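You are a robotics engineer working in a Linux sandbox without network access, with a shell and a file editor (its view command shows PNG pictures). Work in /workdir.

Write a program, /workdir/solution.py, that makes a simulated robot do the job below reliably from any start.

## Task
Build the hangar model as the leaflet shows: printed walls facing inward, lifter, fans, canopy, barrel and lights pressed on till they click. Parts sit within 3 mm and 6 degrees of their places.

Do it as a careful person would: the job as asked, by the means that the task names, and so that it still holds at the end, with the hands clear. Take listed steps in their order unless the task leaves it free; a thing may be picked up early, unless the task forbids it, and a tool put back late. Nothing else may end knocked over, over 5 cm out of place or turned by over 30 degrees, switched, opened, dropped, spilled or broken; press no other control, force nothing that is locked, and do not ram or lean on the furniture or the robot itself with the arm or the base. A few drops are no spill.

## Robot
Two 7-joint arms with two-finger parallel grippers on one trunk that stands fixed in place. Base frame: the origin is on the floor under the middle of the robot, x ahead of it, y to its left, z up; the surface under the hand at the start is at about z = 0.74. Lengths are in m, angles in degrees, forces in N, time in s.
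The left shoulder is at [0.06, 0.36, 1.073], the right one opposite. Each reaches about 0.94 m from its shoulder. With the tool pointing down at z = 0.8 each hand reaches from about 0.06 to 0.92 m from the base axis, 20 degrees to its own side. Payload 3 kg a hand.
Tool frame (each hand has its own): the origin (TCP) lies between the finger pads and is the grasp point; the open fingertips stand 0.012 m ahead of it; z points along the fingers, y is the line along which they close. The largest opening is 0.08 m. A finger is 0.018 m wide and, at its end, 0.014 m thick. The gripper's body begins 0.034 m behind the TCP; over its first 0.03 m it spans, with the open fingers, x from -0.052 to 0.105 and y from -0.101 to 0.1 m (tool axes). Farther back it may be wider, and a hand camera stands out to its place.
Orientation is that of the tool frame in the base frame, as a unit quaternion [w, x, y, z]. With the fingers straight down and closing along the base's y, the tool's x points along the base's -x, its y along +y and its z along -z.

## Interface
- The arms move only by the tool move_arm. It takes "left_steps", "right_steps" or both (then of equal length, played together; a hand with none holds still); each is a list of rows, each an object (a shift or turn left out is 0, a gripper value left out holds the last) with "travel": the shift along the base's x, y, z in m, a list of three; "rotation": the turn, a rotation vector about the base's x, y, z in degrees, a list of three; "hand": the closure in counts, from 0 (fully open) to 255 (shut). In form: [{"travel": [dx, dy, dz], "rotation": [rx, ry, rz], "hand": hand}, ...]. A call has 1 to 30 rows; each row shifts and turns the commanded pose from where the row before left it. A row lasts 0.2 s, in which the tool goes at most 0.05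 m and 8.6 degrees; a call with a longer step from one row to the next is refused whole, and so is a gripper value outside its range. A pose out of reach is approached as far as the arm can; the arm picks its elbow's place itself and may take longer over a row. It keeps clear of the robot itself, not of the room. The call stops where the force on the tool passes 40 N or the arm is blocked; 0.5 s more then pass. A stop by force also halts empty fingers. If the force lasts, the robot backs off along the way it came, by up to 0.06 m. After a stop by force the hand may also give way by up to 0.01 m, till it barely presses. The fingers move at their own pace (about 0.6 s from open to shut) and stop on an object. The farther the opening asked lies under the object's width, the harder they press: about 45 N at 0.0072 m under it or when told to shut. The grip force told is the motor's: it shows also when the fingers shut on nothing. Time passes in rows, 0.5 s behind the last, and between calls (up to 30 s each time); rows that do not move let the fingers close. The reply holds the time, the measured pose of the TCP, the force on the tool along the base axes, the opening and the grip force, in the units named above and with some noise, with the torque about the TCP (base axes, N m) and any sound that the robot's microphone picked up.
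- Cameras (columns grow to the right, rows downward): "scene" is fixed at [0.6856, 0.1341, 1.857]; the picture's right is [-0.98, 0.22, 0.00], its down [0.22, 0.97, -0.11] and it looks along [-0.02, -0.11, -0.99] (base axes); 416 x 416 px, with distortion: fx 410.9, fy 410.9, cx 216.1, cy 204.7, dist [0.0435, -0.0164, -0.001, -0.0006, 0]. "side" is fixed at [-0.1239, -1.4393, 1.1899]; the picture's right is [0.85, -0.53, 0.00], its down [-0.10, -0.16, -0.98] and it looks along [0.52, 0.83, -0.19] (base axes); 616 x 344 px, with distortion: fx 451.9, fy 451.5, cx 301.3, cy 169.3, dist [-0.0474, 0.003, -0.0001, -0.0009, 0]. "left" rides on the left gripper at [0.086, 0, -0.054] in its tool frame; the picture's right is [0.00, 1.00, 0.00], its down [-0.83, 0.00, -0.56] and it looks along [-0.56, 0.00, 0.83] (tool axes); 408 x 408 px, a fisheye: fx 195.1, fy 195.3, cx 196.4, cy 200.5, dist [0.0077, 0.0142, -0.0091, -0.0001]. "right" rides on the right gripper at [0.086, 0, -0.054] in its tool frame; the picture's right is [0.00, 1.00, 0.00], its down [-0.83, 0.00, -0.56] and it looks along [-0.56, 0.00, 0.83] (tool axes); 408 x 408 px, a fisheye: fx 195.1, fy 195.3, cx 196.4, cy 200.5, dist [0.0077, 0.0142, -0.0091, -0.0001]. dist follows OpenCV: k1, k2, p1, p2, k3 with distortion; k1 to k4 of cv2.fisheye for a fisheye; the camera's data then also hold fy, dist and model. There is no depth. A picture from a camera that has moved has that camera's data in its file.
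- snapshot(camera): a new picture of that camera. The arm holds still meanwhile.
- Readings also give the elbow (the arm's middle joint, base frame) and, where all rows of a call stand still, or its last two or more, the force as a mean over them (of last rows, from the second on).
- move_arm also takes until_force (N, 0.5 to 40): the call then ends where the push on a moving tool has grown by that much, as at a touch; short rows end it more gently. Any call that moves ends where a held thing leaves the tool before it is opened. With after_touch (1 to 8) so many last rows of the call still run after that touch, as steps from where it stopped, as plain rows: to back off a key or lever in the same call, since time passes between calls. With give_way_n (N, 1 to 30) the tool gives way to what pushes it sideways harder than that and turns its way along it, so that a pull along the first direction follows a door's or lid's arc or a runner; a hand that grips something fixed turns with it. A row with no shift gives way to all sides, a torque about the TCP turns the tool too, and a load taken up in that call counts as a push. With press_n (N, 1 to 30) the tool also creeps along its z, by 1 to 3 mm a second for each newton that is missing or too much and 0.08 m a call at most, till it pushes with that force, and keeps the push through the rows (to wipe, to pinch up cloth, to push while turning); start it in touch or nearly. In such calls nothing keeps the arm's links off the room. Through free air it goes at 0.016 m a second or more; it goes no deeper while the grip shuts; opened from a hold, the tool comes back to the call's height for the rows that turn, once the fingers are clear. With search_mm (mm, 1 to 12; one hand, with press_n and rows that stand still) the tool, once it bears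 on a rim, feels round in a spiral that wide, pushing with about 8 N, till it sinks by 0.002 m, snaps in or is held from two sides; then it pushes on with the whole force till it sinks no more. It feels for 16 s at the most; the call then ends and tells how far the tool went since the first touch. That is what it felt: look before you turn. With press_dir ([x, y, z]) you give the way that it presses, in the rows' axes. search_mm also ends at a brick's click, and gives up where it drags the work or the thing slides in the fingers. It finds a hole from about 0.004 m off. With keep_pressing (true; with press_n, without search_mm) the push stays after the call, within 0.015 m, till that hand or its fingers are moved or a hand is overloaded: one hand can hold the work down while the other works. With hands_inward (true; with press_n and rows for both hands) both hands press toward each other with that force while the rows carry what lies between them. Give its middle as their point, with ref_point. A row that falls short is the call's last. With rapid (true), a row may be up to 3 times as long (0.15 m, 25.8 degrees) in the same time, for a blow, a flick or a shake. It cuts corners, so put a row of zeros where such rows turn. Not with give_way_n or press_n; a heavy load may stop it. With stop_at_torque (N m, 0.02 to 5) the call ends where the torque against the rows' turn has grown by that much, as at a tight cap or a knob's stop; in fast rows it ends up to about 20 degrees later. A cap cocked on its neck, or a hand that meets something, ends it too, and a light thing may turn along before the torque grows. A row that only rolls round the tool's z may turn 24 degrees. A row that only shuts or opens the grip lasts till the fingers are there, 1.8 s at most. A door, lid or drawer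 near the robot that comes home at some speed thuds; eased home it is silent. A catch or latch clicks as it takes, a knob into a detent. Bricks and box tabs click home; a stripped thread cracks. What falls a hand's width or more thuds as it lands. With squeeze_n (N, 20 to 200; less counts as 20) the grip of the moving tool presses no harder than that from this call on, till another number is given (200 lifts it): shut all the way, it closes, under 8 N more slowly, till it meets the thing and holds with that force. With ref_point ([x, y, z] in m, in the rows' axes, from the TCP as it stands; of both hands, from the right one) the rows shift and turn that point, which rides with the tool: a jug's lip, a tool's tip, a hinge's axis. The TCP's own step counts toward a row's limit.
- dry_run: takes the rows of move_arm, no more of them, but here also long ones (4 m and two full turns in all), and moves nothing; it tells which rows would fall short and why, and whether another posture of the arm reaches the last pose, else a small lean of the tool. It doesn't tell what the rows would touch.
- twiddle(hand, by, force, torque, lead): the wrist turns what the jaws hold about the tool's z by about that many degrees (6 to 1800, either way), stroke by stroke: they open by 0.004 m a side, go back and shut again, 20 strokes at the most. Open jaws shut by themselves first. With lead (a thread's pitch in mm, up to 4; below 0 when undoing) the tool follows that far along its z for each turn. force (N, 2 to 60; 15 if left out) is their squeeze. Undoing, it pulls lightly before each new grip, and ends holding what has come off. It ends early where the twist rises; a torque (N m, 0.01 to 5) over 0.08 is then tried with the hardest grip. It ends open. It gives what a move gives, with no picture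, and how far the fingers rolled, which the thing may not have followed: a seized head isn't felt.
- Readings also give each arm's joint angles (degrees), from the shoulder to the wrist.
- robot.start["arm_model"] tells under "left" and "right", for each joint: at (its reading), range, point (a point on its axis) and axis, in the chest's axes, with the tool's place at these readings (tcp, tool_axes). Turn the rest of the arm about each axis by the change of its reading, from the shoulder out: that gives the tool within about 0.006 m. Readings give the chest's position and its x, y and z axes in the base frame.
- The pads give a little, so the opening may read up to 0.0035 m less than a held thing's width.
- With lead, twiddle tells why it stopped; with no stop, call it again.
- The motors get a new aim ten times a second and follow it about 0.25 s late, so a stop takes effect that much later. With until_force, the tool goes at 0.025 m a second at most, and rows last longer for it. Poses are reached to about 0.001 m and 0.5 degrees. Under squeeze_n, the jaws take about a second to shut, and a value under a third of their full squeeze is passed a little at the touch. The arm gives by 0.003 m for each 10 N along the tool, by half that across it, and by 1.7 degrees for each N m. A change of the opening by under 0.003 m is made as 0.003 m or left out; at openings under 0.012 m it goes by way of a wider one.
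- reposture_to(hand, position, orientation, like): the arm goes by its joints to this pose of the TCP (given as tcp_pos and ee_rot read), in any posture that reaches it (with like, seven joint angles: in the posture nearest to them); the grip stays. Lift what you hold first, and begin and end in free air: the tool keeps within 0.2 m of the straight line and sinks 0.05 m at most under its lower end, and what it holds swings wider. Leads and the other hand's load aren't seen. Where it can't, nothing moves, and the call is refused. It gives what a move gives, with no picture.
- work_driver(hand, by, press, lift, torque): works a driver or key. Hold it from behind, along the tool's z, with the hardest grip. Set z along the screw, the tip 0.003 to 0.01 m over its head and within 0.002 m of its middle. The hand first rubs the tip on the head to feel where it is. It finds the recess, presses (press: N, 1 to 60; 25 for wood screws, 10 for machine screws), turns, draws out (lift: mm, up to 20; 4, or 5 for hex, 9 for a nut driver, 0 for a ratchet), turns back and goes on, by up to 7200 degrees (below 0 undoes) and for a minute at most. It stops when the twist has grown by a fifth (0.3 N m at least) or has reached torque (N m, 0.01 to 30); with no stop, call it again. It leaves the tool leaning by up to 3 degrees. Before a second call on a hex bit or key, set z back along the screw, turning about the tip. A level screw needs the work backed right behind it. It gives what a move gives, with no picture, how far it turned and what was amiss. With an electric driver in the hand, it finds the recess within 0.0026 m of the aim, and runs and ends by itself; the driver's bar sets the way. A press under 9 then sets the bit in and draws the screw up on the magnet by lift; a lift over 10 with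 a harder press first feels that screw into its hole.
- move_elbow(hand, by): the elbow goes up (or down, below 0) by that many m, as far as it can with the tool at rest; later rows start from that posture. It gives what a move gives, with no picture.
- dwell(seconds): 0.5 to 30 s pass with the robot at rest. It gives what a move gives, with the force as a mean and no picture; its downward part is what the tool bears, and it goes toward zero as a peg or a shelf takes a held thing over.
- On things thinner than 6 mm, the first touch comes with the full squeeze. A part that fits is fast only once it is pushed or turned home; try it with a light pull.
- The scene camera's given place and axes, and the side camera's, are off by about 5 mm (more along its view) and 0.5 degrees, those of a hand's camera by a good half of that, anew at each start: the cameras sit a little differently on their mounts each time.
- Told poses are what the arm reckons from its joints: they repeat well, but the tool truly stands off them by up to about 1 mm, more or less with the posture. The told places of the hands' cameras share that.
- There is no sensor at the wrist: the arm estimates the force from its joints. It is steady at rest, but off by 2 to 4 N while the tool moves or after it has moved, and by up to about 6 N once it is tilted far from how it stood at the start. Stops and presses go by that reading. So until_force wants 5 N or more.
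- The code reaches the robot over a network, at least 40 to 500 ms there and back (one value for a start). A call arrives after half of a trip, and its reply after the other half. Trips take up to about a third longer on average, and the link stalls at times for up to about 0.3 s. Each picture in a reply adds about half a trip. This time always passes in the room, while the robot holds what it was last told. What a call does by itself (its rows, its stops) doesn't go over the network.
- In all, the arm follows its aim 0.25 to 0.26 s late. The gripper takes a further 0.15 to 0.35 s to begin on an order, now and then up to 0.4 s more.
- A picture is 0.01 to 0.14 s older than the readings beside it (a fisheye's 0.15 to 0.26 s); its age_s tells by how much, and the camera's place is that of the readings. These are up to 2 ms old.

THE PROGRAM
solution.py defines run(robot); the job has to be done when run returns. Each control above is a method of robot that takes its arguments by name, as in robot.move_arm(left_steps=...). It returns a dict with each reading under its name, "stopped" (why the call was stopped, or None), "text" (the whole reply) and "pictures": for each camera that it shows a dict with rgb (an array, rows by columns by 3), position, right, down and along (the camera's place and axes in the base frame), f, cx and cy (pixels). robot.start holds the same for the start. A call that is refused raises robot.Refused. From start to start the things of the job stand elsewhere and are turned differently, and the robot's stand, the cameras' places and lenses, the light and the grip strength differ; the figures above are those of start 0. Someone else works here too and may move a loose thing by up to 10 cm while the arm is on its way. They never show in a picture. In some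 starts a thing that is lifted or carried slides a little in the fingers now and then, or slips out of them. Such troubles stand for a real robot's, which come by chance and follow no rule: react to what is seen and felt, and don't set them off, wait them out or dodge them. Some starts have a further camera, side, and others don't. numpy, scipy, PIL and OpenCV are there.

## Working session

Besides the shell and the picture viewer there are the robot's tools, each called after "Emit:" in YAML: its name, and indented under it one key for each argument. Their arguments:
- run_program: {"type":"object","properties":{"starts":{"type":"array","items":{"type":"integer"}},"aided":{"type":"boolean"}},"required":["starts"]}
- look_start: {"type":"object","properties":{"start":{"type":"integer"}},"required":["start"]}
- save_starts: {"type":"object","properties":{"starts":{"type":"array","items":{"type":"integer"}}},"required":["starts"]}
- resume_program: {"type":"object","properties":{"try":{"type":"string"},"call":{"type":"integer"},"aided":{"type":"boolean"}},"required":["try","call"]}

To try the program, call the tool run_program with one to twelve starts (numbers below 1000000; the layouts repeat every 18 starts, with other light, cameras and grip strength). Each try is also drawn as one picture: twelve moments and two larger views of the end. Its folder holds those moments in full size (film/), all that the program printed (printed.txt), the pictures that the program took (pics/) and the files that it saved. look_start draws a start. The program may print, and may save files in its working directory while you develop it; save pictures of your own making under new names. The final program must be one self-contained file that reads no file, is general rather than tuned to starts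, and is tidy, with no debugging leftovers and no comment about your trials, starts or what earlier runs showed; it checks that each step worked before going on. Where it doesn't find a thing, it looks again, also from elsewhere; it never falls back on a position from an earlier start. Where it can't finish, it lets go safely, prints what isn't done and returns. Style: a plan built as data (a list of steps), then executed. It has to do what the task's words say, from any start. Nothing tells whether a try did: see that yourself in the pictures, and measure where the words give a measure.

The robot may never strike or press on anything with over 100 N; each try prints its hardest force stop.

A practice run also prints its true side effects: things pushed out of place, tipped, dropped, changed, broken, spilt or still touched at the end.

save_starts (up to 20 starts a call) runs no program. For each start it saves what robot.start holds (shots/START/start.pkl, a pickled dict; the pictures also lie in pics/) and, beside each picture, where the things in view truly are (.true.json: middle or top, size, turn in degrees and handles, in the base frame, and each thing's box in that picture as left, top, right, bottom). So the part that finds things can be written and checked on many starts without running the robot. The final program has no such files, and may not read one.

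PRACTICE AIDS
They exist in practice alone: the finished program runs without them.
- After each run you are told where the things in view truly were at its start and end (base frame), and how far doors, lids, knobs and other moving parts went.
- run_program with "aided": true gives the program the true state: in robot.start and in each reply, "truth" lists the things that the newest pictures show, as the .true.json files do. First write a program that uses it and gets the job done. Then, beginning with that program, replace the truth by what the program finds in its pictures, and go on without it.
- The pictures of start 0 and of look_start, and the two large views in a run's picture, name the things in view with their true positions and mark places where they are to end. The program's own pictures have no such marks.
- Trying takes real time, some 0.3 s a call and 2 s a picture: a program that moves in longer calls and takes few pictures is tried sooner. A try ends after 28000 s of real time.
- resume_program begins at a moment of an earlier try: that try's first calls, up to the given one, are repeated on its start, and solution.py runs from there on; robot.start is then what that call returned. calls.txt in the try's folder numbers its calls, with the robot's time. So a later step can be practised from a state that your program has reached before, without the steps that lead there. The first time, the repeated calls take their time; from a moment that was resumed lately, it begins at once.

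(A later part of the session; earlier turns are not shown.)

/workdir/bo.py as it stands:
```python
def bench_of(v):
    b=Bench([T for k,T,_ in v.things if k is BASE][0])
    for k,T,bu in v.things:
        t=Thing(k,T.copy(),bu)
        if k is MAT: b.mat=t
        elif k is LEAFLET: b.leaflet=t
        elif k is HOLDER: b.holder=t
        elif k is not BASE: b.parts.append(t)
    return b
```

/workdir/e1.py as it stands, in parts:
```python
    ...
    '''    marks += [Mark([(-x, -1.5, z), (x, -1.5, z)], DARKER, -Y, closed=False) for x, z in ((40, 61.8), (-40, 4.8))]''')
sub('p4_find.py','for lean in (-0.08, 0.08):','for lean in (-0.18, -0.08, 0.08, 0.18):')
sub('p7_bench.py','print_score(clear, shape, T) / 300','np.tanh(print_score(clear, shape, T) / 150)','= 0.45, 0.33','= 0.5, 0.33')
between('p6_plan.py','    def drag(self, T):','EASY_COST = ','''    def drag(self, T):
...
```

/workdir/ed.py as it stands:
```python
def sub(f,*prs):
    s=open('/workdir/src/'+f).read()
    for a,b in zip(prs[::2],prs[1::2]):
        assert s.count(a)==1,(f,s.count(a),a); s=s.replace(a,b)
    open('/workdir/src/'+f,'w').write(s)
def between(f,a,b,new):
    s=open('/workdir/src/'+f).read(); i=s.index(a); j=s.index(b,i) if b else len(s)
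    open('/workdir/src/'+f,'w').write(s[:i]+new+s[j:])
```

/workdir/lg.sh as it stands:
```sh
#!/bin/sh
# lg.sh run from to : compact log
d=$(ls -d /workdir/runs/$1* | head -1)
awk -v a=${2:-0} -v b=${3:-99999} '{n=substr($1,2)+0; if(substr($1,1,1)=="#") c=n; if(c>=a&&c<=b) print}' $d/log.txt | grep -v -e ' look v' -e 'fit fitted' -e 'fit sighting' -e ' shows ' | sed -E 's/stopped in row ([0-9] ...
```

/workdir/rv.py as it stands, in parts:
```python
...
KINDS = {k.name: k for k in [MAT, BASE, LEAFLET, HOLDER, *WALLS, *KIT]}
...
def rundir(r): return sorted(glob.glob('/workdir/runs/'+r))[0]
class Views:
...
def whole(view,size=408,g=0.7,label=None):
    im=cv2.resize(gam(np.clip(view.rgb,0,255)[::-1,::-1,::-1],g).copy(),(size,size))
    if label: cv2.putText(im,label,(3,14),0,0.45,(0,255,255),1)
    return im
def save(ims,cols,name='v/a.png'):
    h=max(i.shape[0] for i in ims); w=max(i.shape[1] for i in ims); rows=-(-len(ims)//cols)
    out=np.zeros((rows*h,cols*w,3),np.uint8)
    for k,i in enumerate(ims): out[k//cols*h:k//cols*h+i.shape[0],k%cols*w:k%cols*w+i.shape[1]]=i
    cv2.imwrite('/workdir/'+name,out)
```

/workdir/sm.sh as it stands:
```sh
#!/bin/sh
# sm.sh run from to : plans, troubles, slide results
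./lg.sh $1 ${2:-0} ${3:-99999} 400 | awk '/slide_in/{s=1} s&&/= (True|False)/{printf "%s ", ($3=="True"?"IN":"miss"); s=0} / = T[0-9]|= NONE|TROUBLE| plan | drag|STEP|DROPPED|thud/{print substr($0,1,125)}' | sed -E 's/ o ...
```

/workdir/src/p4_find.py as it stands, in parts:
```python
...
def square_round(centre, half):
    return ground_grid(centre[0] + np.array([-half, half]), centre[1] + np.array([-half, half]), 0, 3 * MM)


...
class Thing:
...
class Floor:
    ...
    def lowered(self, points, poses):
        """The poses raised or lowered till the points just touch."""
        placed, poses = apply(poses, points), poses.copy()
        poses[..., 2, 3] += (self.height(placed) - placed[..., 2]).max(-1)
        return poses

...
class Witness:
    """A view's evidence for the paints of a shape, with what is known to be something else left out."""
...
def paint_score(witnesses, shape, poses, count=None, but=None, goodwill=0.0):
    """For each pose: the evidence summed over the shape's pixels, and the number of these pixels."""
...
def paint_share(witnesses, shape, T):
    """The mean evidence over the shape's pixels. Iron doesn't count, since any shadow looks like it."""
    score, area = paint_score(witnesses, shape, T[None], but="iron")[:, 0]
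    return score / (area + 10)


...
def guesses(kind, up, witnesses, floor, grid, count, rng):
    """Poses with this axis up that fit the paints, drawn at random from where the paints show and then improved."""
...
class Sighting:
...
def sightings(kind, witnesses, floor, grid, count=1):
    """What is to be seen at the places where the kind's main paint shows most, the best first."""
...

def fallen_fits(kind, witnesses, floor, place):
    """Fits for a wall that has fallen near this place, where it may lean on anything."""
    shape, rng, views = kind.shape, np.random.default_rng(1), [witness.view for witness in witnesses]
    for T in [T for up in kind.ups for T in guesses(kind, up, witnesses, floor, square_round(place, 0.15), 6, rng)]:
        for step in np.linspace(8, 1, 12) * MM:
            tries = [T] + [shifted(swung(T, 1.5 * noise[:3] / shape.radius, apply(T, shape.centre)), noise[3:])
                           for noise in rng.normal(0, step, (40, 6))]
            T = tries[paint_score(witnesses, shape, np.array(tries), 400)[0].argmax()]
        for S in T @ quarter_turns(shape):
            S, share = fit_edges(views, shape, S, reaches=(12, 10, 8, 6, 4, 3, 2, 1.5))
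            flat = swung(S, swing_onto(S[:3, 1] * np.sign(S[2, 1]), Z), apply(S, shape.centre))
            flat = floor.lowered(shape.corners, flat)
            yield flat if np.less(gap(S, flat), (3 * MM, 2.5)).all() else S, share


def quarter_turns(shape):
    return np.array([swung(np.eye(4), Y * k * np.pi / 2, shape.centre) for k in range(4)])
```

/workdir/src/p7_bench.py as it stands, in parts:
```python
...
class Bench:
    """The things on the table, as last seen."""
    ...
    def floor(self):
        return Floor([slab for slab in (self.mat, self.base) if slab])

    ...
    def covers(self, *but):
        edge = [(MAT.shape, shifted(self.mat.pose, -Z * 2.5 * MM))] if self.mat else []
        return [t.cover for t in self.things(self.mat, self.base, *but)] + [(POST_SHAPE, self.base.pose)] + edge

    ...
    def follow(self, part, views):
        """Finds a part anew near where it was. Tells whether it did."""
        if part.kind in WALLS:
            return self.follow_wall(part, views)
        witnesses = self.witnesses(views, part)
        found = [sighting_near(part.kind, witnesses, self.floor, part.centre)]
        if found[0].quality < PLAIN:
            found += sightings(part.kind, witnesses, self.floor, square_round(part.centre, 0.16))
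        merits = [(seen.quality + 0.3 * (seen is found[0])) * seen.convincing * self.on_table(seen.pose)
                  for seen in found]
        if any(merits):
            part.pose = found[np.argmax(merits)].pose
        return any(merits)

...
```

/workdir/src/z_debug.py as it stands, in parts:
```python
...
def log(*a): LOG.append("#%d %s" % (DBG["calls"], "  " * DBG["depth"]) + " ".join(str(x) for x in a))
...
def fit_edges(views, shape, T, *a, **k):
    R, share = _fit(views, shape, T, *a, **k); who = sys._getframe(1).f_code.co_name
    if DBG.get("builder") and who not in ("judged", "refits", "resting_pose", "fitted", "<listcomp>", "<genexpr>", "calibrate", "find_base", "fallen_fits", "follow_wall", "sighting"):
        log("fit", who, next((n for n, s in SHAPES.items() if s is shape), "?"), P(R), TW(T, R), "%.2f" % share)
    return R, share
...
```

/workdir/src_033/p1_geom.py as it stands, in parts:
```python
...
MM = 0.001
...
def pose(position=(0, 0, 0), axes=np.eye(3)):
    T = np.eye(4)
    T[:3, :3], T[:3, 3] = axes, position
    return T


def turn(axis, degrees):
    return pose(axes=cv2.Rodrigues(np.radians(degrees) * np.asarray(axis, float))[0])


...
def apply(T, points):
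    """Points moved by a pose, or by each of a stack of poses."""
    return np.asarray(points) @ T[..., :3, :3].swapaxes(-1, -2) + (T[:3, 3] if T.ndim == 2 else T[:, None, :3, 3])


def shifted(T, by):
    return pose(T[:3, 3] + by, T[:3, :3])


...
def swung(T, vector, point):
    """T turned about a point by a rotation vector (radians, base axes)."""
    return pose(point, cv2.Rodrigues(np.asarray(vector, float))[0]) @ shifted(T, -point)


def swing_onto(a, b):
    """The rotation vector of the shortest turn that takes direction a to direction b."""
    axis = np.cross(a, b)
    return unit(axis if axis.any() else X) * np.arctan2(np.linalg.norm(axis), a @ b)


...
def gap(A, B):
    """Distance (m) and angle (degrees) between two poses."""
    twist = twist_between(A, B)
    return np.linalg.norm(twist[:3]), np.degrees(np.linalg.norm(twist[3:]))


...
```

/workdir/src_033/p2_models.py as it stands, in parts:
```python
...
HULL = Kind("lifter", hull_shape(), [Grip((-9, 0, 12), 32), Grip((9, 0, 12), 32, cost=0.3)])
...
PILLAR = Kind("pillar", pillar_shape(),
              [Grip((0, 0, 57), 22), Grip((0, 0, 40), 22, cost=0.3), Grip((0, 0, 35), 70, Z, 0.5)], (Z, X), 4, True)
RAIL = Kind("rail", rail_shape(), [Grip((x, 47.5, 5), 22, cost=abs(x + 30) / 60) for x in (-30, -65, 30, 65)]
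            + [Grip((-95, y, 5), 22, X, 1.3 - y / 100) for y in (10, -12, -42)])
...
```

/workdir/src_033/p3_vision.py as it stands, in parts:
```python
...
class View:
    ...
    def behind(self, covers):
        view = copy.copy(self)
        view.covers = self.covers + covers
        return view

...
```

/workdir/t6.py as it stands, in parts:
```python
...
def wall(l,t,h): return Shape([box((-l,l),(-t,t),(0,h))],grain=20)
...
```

```bash
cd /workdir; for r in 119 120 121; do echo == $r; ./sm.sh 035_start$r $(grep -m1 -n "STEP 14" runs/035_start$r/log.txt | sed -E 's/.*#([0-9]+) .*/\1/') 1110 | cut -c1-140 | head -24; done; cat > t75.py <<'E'
# t75.py RUN name from : truth history of a part + belief, with view numbers
exec(open('rv.py').read())
import sys
V=Views(sys.argv[1]); last=None
for k,d in enumerate(V.raw):
    if d['call']<int(sys.argv[3]): continue
    tr=[t for t in (d['truth'] or []) if sys.argv[2] in t['name']]
    if tr:
        t=tr[0]; s="%s(%.0f %.0f %.0f y%.0f t%d z%.0f+%.0f)"%('H' if d['held'] else '',*np.array(t['centre'])/MM,t['yaw'],t['tilt'],t['foot_top_z'][0]/MM,np.ptp(t['foot_top_z'])/MM)
        if s!=last: print('v%d #%d'%(k,d['call']),s,end='; ')
        last=s
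print()
E
python3 t75.py 035_start119 rail 842; python3 t75.py 035_start120 rail 757; python3 t75.py 035_start121 rail 937
```

```text
== 119
#819 STEP 14 rail(0, 12.5, 70) clock 1782
#828 plan rail(760.7 -493.1 744.9 y-45.3 t5.2) (675.7 -40.0 835.4 y-90.2 t0.2) next_transfer
#830 = T2.5 right(773.5 -440.1 765.2 y-45.3 t5.2) c1.3 > right(723.3 -10.1 850.9 y-90.2 t0.2) c0.9 True 0.2s
#842 DROPPED
#853 TROUBLE the rail isn't where it was
#1018 plan rail(717.4 -116.0 764.7 y-78.2 t0.0) (676.0 -40.8 834.8 y-90.1 t0.3) next_transfer
#1018 plan rail(717.4 -116.0 764.7 y-78.2 t0.0) (676.0 -40.8 834.8 y-90.1 t0.3) drag
#1018 TROUBLE there is no way to take the rail
#1029 plan rail(720.2 -120.0 764.9 y-79.1 t0.0) (676.4 -41.0 834.8 y-90.0 t0.1) next_transfer
#1029 plan rail(720.2 -120.0 764.9 y-79.1 t0.0) (676.4 -41.0 834.8 y-90.0 t0.1) drag
#1029 TROUBLE there is no way to take the rail
#1040 plan rail(714.5 -111.5 770.7 y-78.8 t4.3) (676.1 -40.6 834.8 y-90.0 t0.2) next_transfer
#1042 = T5.1 right(773.0 -167.1 786.0 y-78.1 t10.1) c1.7 > right(723.5 -106.7 845.8 y-90.0 t10.1) c1.0 True 3.1s
#1045 TROUBLE the rail isn't where it was
#1056 plan rail(720.9 -122.9 764.6 y-79.3 t0.0) (676.2 -40.5 834.7 y-90.0 t0.2) next_transfer
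#1056 plan rail(720.9 -122.9 764.6 y-79.3 t0.0) (676.2 -40.5 834.7 y-90.0 t0.2) drag
#1056 TROUBLE there is no way to take the rail
#1067 plan rail(719.8 -122.4 764.9 y-78.7 t0.0) (676.0 -40.7 834.9 y-90.0 t0.2) next_transfer
#1067 plan rail(719.8 -122.4 764.9 y-78.7 t0.0) (676.0 -40.7 834.9 y-90.0 t0.2) drag
#1067 TROUBLE there is no way to take the rail
#1078 plan rail(720.1 -122.3 764.5 y-78.7 t0.0) (676.1 -40.8 834.5 y-90.0 t0.1) next_transfer
#1078 plan rail(720.1 -122.3 764.5 y-78.7 t0.0) (676.1 -40.8 834.5 y-90.0 t0.1) drag
#1078 TROUBLE there is no way to take the rail
#1089 plan rail(720.3 -122.6 764.8 y-78.9 t0.0) (676.1 -40.8 834.8 y-90.0 t0.2) next_transfer
== 120
#735 STEP 14 rail(0, 12.5, 70) clock 1611
#744 plan rail(735.5 -365.2 749.5 y-90.0 t0.0) (675.7 -90.6 834.3 y-89.9 t0.2) next_transfer
#746 = T2.4 right(783.0 -335.2 765.0 y-90.0 t0.0) c1.3 > right(723.2 -60.6 849.8 y-89.9 t0.2) c0.8 True 0.2s
#757 DROPPED
#768 TROUBLE the rail isn't where it was
#967 plan rail(717.1 -172.3 764.2 y-78.4 t0.0) (676.2 -90.4 834.2 y-89.9 t0.3) next_transfer
#967 plan rail(717.1 -172.3 764.2 y-78.4 t0.0) (676.2 -90.4 834.2 y-89.9 t0.3) drag
#967 TROUBLE there is no way to take the rail
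#978 TROUBLE the rail isn't where it was
#1109 TROUBLE the rail isn't where it was
== 121
#915 STEP 14 rail(0, 12.5, 70) clock 2369
#924 plan rail(797.5 -297.6 749.7 y-87.2 t0.0) (737.6 13.5 835.4 y-89.9 t0.3) next_transfer
#926 = T4.9 right(750.8 -204.8 765.2 y-177.2 t0.0) c1.1 > right(695.3 108.3 851.4 y-179.9 t0.3) c1.8 True 2.4s
#937 DROPPED
#964 TROUBLE the rail isn't where it was
#1007 plan rail(795.5 -41.0 765.2 y-76.8 t0.0) (737.3 13.1 835.2 y-89.8 t0.1) next_transfer
#1007 plan rail(795.5 -41.0 765.2 y-76.8 t0.0) (737.3 13.1 835.2 y-89.8 t0.1) drag
#1007 TROUBLE there is no way to take the rail
#1036 TROUBLE the rail isn't where it was
#1075 plan rail(800.0 -48.7 759.2 y-77.7 t4.5) (737.6 12.9 835.4 y-89.8 t0.1) next_transfer
#1075 plan rail(800.0 -48.7 759.2 y-77.7 t4.5) (737.6 12.9 835.4 y-89.8 t0.1) drag
#1075 TROUBLE there is no way to take the rail
#1088 TROUBLE the rail isn't where it was
v218 #846 (717 -143 787 y-69 t37 z713+149); 
v207 #761 (728 -193 777 y-69 t61 z681+193); 
v257 #941 (795 -46 774 y-58 t69 z674+200); 
```

```bash
cd /workdir && python3 - <<'E'
exec(open('rv.py').read())
ims=[]
for r,k in (('035_start119',219),('035_start120',208),('035_start121',258)):
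    V=Views(r); ims+=[whole(V[j],500,label='%s v%d'%(r[-3:],j)) for j in (k,k+1,k+2)]
save(ims,3)
E
sed -n 95,150p src/p2_models.py
```

```text
                  cylinder(7.2, (17.3, 20), "amber", top_radius=4.1)], grain=2)


@dataclass
class Grip:
    """Where the pads may take a part (mm), along which of its axes they close, and how wide it is there."""
    point: tuple
    width: float
    axis: np.ndarray = field(default_factory=Y.copy)
    cost: float = 0.0


@dataclass(eq=False)
class Kind:
    """A sort of thing. Ups are its axes that can point up at rest; it looks the same fold times round its z."""
    name: str
    shape: Shape
    grips: tuple = ()
    ups: tuple = (Z,)
    fold: int = 1
    reversible: bool = False

    @cached_property
    def symmetries(self):
        turns = [turn(Z, 360 * k / self.fold) for k in range(self.fold)]
        return np.array(turns + [swung(T, np.pi * X, self.shape.centre) for T in turns if self.reversible])


def wall_kind(name, ground, prints):
    grips = [Grip((x, 0, 56), 3, cost=abs(x) / 30) for x in (0, -20, 20)]
    return Kind(name, wall_shape(ground, prints), grips, (Y, -Y, X, -X, Z))


ROUND = 24
BASE = Kind("base", base_shape(), [Grip((*POSTS[1], 57), 6.5, X)])
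MAT = Kind("mat", Shape([box((-400, 400), (-150, 150), (-10, 0), "dark", "green")], spacing=8, grain=20))
LEAFLET = Kind("leaflet", leaflet_shape())
HOLDER = Kind("holder", holder_shape(()), fold=2)
FULL_HOLDER = holder_shape(SLOTS)
BARREL = Kind("barrel", Shape([cylinder(10.9, (0, 30), "red")], grain=2),
              [Grip((0, 0, 18), 21.5), Grip((0, 0, 15), 30, Z, 0.5)], (Z, X, -Z), ROUND)
HULL = Kind("lifter", hull_shape(), [Grip((-9, 0, 12), 32), Grip((9, 0, 12), 32, cost=0.3)])
FAN = Kind("fan", fan_shape(), [Grip((0, 0, 7), 20.5), Grip((0, 0, 6.4), 12.8, Z, 0.5)], (Z, X, -Z), ROUND)
CANOPY = Kind("canopy", canopy_shape(), [Grip((0, 0, 7), 20), Grip((0, 0, 6), 26, X, 0.6)], (Z, X, Y, -X, -Y, -Z))
PILLAR = Kind("pillar", pillar_shape(),
              [Grip((0, 0, 57), 22), Grip((0, 0, 40), 22, cost=0.3), Grip((0, 0, 35), 70, Z, 0.5)], (Z, X), 4, True)
RAIL = Kind("rail", rail_shape(), [Grip((x, 47.5, 5), 22, cost=abs(x + 30) / 60) for x in (-30, -65, 30, 65)]
            + [Grip((-95, y, 5), 22, X, 1.3 - y / 100) for y in (10, -12, -42)])
LIGHT = Kind("light", light_shape(), [Grip((0, 0, 8), 16.2)], (Z, X), ROUND)
WINDOW_WALL = wall_kind("window wall", "pale", [
    on_front(rectangle((x - 8.5, x + 8.5), (31, 52.7)), DARKER, "slate") for x in (-20, 0, 20)])
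PIPE_WALL = wall_kind("pipe wall", "leaf", [
    pipe(-24.5, 19, LIGHTER, "pale"), pipe(-15, 30, (1, 0, 0), "wood"), pipe(-5.3, 41, LIGHTER, "pale")])
DOOR_WALL = wall_kind("door wall", "orange", [on_front(rectangle((-23.5, 23.5), (5, 50.6)), GREYER, "pale")])
WALLS = (WINDOW_WALL, PIPE_WALL, DOOR_WALL)
```

View /workdir/v/a.png

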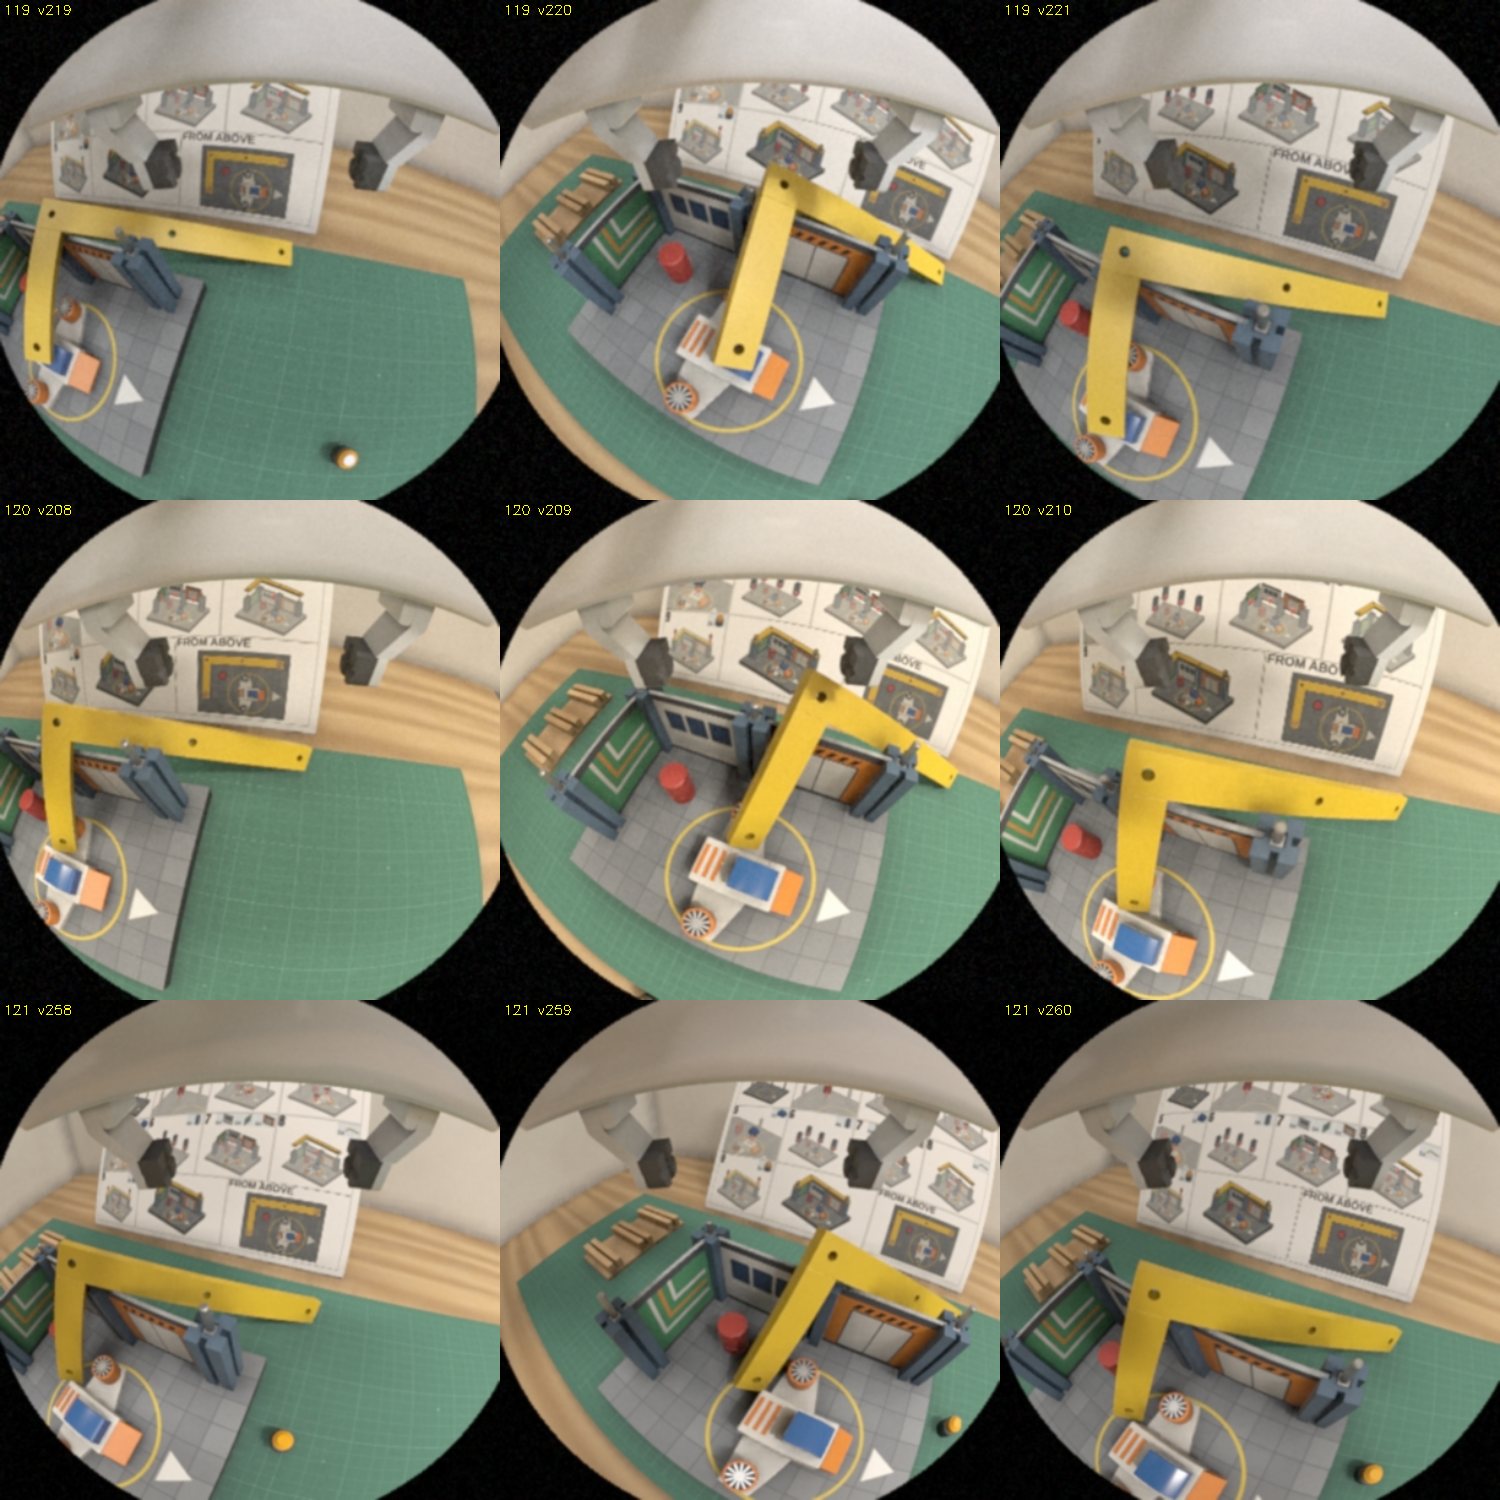

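```bash
cd /workdir; cat > t76.py <<'E'
# tumbled rail finder experiments
exec(open('rv.py').read()); exec(open('bo.py').read())
import sys,time,re
def triples(r,name,frm):
    L=open(rundir(r)+'/log.txt').read()
    return [list(map(int,m.groups()[1:])) for m in re.finditer(r'#(\d+) +follow '+name+r'\S+ \S+ \S+ \S+ \S+ \[v(\d+) v(\d+) v(\d+)\]',L) if int(m[1])>frm]
def tumbled(kind, witnesses, floor, place, steps=np.linspace(14,1,24), n=6, pts=300):
    shape, rng, views = kind.shape, np.random.default_rng(1), [witness.view for witness in witnesses]
    for T in [T for up in kind.ups for T in guesses(kind, up, witnesses, floor, square_round(place, 0.15), n, rng)]:
        for step in steps * MM:
            tries = [T] + [shifted(swung(T, 1.5 * noise[:3] / shape.radius, apply(T, shape.centre)), noise[3:])
                           for noise in rng.normal(0, step, (40, 6))]
            T = tries[paint_score(witnesses, shape, np.array(tries), pts)[0].argmax()]
        yield fit_edges(views, shape, T, reaches=(12, 10, 8, 6, 4, 3, 2, 1.5))
if __name__=='__main__':
  for r,frm in (('035_start119',842),('035_start120',757),('035_start121',937)):
    V=Views(r)
    for ks in triples(r,'rail',frm)[:4]:
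        views=[V[k] for k in ks]; b=bench_of(views[-1]); rail=[p for p in b.parts if p.kind is RAIL]
        place=rail[0].centre if rail else views[-1].pose[:3,3]
        t=[t for k in ks for t in V.raw[k]['truth'] if 'rail' in t['name']][-1]
        t0=time.time(); W=[Witness(v,[b.leaflet.cover]) for v in views]
        for w,v in zip(W,views): w.view=v.behind(b.covers(*rail))
        fits=sorted(tumbled(RAIL,W,b.floor,place),key=lambda f:-f[1])
        print(r[-3:],ks[0],'%.1fs'%(time.time()-t0),' '.join('%.2f(%.0fmm t%.0f)'%(s,np.linalg.norm(apply(T,RAIL.shape.centre)-t['centre'])/MM,np.degrees(np.arccos(T[2,2]))) for T,s in fits), t['tilt'])
E
python3 t76.py
```

```text
119 219 2.1s 0.82(1mm t36) 0.82(1mm t36) 0.82(1mm t36) 0.82(1mm t36) 0.64(95mm t36) 0.63(95mm t36) 37
119 250 1.9s 0.90(0mm t37) 0.90(0mm t37) 0.90(0mm t37) 0.64(94mm t34) 0.64(94mm t34) 0.62(94mm t33) 37
119 281 2.0s 0.91(1mm t37) 0.91(1mm t37) 0.91(1mm t37) 0.91(1mm t37) 0.91(1mm t37) 0.65(94mm t35) 37
119 284 2.0s 0.80(1mm t37) 0.80(1mm t37) 0.80(1mm t37) 0.79(1mm t36) 0.62(94mm t33) 0.62(94mm t33) 37
120 208 2.1s 0.74(1mm t61) 0.74(1mm t61) 0.74(1mm t61) 0.74(1mm t61) 0.63(1mm t60) 0.40(3mm t50) 61
120 280 1.9s 0.75(0mm t61) 0.75(0mm t61) 0.75(0mm t61) 0.49(94mm t48) 0.49(94mm t48) 0.30(150mm t29) 61
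120 283 1.9s 0.81(1mm t61) 0.81(1mm t61) 0.49(37mm t32) 0.41(87mm t31) 0.24(88mm t57) 0.23(114mm t33) 61
120 286 2.1s 0.78(1mm t61) 0.78(1mm t61) 0.78(1mm t61) 0.72(1mm t60) 0.38(6mm t52) 0.29(15mm t34) 61
121 258 2.1s 0.79(1mm t70) 0.79(1mm t70) 0.79(1mm t70) 0.51(9mm t60) 0.46(14mm t56) 0.36(21mm t46) 69
121 261 2.0s 0.54(9mm t62) 0.51(15mm t57) 0.48(19mm t53) 0.41(27mm t42) 0.40(24mm t47) 0.25(58mm t10) 69
121 264 2.1s 0.81(1mm t70) 0.81(1mm t70) 0.61(4mm t66) 0.44(18mm t52) 0.32(22mm t45) 0.28(14mm t37) 69
121 282 2.1s 0.78(1mm t70) 0.78(1mm t70) 0.78(1mm t70) 0.59(6mm t64) 0.51(16mm t56) 0.38(24mm t44) 69
```

```bash
cd /workdir && python3 - <<'E'
from ed import *
between('p4_find.py','def fallen_fits(','def quarter_turns(','''def tumbled(kind, witnesses, floor, place):
    """Poses that fit the paints for a part that has fallen near this place, where it may lean on anything."""
    shape, rng = kind.shape, np.random.default_rng(1)
    for T in [T for up in kind.ups for T in guesses(kind, up, witnesses, floor, square_round(place, 0.15), 6, rng)]:
        for step in np.linspace(12, 1, 24) * MM:
            tries = [T] + [shifted(swung(T, 1.5 * noise[:3] / shape.radius, apply(T, shape.centre)), noise[3:])
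                           for noise in rng.normal(0, step, (40, 6))]
            T = tries[paint_score(witnesses, shape, np.array(tries), 400)[0].argmax()]
        yield T


def free_fit(witnesses, shape, T):
    return fit_edges([witness.view for witness in witnesses], shape, T, reaches=(12, 10, 8, 6, 4, 3, 2, 1.5))


def leaning_sightings(kind, witnesses, floor, place):
    """Sightings at any tilt; that freedom is docked from the share."""
    fits = [free_fit(witnesses, kind.shape, T) for T in tumbled(kind, witnesses, floor, place)]
    return [Sighting(T, paint_share(witnesses, kind.shape, T), share - 0.25) for T, share in fits]


def fallen_fits(kind, witnesses, floor, place):
    """Fits for a fallen wall. One that nearly lies flat is taken to do so."""
    shape = kind.shape
    for T in tumbled(kind, witnesses, floor, place):
        for S, share in (free_fit(witnesses, shape, S) for S in T @ quarter_turns(shape)):
            flat = swung(S, swing_onto(S[:3, 1] * np.sign(S[2, 1]), Z), apply(S, shape.centre))
            flat = floor.lowered(shape.corners, flat)
            yield flat if np.less(gap(S, flat), (3 * MM, 2.5)).all() else S, share


''')
sub('p7_bench.py','''            found += sightings(part.kind, witnesses, self.floor, square_round(part.centre, 0.16))
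''','''            found += sightings(part.kind, witnesses, self.floor, square_round(part.centre, 0.16))
        if part.kind in (RAIL, HULL, PILLAR) and max(seen.edges for seen in found) < 0.5:
            found += leaning_sightings(part.kind, witnesses, self.floor, part.centre)
''')
E
cat > t77.py <<'E'
# t77.py RUNGLOB name from [max]: Bench.follow on logged study triples vs truth
exec(open('rv.py').read()); exec(open('bo.py').read())
import sys,time,re
TN={'rail':'rail','lifter':'hull','pillar':'pillar'}
name=sys.argv[2]; _ls=leaning_sightings; used=[]
def leaning_sightings(*a):
    r=_ls(*a); used[:]=r; return r
for d in sorted(glob.glob('runs/'+sys.argv[1])):
    r=d.split('/')[-1]; V=Views(r); L=open(d+'/log.txt').read(); out=[]
    ms=[m for m in re.finditer(r'#(\d+) +follow '+name+r'\((\S+) (\S+) (\S+) y(\S+) \S+ \[v(\d+) v(\d+) v(\d+)\]',L) if int(m[1])>int(sys.argv[3])][:int((sys.argv+[99])[4])]
    for m in ms:
        ks=list(map(int,m.groups()[5:])); 
        if ks[2]>=len(V): continue
        views=[V[k] for k in ks]; b=bench_of(views[-1]); at=np.array([float(x) for x in m.groups()[1:4]])*MM
        c=[p for p in b.parts if p.kind is KINDS[name] and not p.built and np.linalg.norm(p.pose[:3,3]-at)<MM]
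        part=c[0] if c else Thing(KINDS[name],pose(at)@turn(Z,float(m[5])))
        used[:]=[]; t0=time.time(); ok=b.follow(part,views)
        ts=[t for k in ks for t in V.raw[k]['truth'] if TN[name] in t['name']]
        if not ts: continue
        t=min(ts,key=lambda t:np.linalg.norm(part.centre-t['centre']))
        tilt=np.degrees(np.arccos(np.clip(abs(part.pose[2,2]),0,1))); tt=min(t['tilt'],180-t['tilt'])
        e=np.linalg.norm(part.centre-t['centre'])/MM; free=any(s.pose is part.pose for s in used)
        if used or not ok or e>2.5 or abs(tilt-tt)>4: out.append('v%d %s%s %.0fmm t%.0f/%d %s%.0fs'%(ks[0],'ok' if ok else 'NO',' FREE' if free else '',e,tilt,tt,'e%.2f '%(max(s.edges for s in used)+.25) if used else '',time.time()-t0))
    print(r,len(ms),' | '.join(out))
E
python3 t77.py '035_start119' rail 842 8; python3 t77.py '035_start120' rail 757 8; python3 t77.py '035_start121' rail 937 8
```

```text
035_start119 8 v219 ok FREE 1mm t36/37 e0.82 16s | v250 ok FREE 94mm t34/37 e0.65 14s | v281 ok FREE 1mm t37/37 e0.91 15s | v284 ok FREE 1mm t37/37 e0.80 16s | v288 ok FREE 1mm t37/37 e0.85 19s | v292 ok FREE 1mm t37/37 e0.84 20s | v297 ok FREE 1mm t37/37 e0.85 23s | v301 ok FREE 0mm t37/37 e0.85 16s
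035_start120 8 v208 NO 34mm t0/61 e0.45 23s | v280 ok FREE 0mm t61/61 e0.75 9s | v283 ok 27mm t0/61 e0.40 6s | v286 ok 25mm t0/61 e0.44 18s | v290 ok FREE 1mm t60/61 e0.79 7s | v336 ok FREE 1mm t61/61 e0.82 7s | v339 ok 45mm t0/61 e0.53 10s | v342 ok FREE 1mm t61/61 e0.73 7s
035_start121 8 v258 ok FREE 1mm t70/69 e0.79 20s | v261 ok FREE 1mm t70/69 e0.78 23s | v264 ok FREE 15mm t56/69 e0.51 22s | v282 ok FREE 5mm t65/69 e0.60 23s | v286 ok FREE 1mm t70/69 e0.78 23s | v289 ok 183mm t2/69 e0.31 16s | v292 NO 183mm t2/69 9s | v308 ok FREE 1mm t70/69 e0.77 26s
```

```bash
cd /workdir && ls && wc -l src/*.py && cat build.sh
```

```text
bo.py
build.sh
cam.py
cmp28.py
d13.sh
data.py
dev.py
e1.py
ed.py
lg.sh
mont.py
pfit.py
pics
rect.py
runs
rv.py
shots
sm.sh
solution.py
src
src_025
src_033
src_slot
start0
t1.py
t10.py
t11.py
t12.py
t13.py
t14.py
t15.py
t16.py
t17.py
t18.py
t19.py
t2.py
t20.py
t21.py
t22.py
t23.py
t24.py
t25.py
t26.py
t27.py
t28.py
t29.py
t3.py
t30.py
t31.py
t32.py
t33.py
t34.py
t35.py
t36.py
t37.py
t38.py
t39.py
t4.py
t40.py
t41.py
t42.py
t43.py
t44.py
t45.py
t46.py
t47.py
t48.py
t49.py
t5.py
t50.py
t51.py
t52.py
t53.py
t54.py
t55.py
t56.py
t57.py
t58.py
t59.py
t6.py
t60.py
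t61.py
t62.py
t63.py
t64.py
t65.py
t66.py
t67.py
t68.py
t69.py
t7.py
t70.py
t71.py
t72.py
t73.py
t74.py
t75.py
t76.py
t77.py
t8.py
t9.py
tt.py
undef.py
v
x_press.py
xlib.py
   238 src/p1_geom.py
   186 src/p2_models.py
   227 src/p3_vision.py
   382 src/p4_find.py
   231 src/p5_arm.py
   320 src/p6_plan.py
   255 src/p7_bench.py
   566 src/p8_build.py
   144 src/z_debug.py
  2549 total
#!/bin/sh
# build.sh [final] | build.sh 'RESUME="runs/009_start1/state3.pkl"'
cd /workdir
cat src/p*.py > solution.py
if [ "$1" != final ]; then cat src/z_debug.py >> solution.py; echo "$1" >> solution.py; python3 undef.py; else python3 undef.py all; fi
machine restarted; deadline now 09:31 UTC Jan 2
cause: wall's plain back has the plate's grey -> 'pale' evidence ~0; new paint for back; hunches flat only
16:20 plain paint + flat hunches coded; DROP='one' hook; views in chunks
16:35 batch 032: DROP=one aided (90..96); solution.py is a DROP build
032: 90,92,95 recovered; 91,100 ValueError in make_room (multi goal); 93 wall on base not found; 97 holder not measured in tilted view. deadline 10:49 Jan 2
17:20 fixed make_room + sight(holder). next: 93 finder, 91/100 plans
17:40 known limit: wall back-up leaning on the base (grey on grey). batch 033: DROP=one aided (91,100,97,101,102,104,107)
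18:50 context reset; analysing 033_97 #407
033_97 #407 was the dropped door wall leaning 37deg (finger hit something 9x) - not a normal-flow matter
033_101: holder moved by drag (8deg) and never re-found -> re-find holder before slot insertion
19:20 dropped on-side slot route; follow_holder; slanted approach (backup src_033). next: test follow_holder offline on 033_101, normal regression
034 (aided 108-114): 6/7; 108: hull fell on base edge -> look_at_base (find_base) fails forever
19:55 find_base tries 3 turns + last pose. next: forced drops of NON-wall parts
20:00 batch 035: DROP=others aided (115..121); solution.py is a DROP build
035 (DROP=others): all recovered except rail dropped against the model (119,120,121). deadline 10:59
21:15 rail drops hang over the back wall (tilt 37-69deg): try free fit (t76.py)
```

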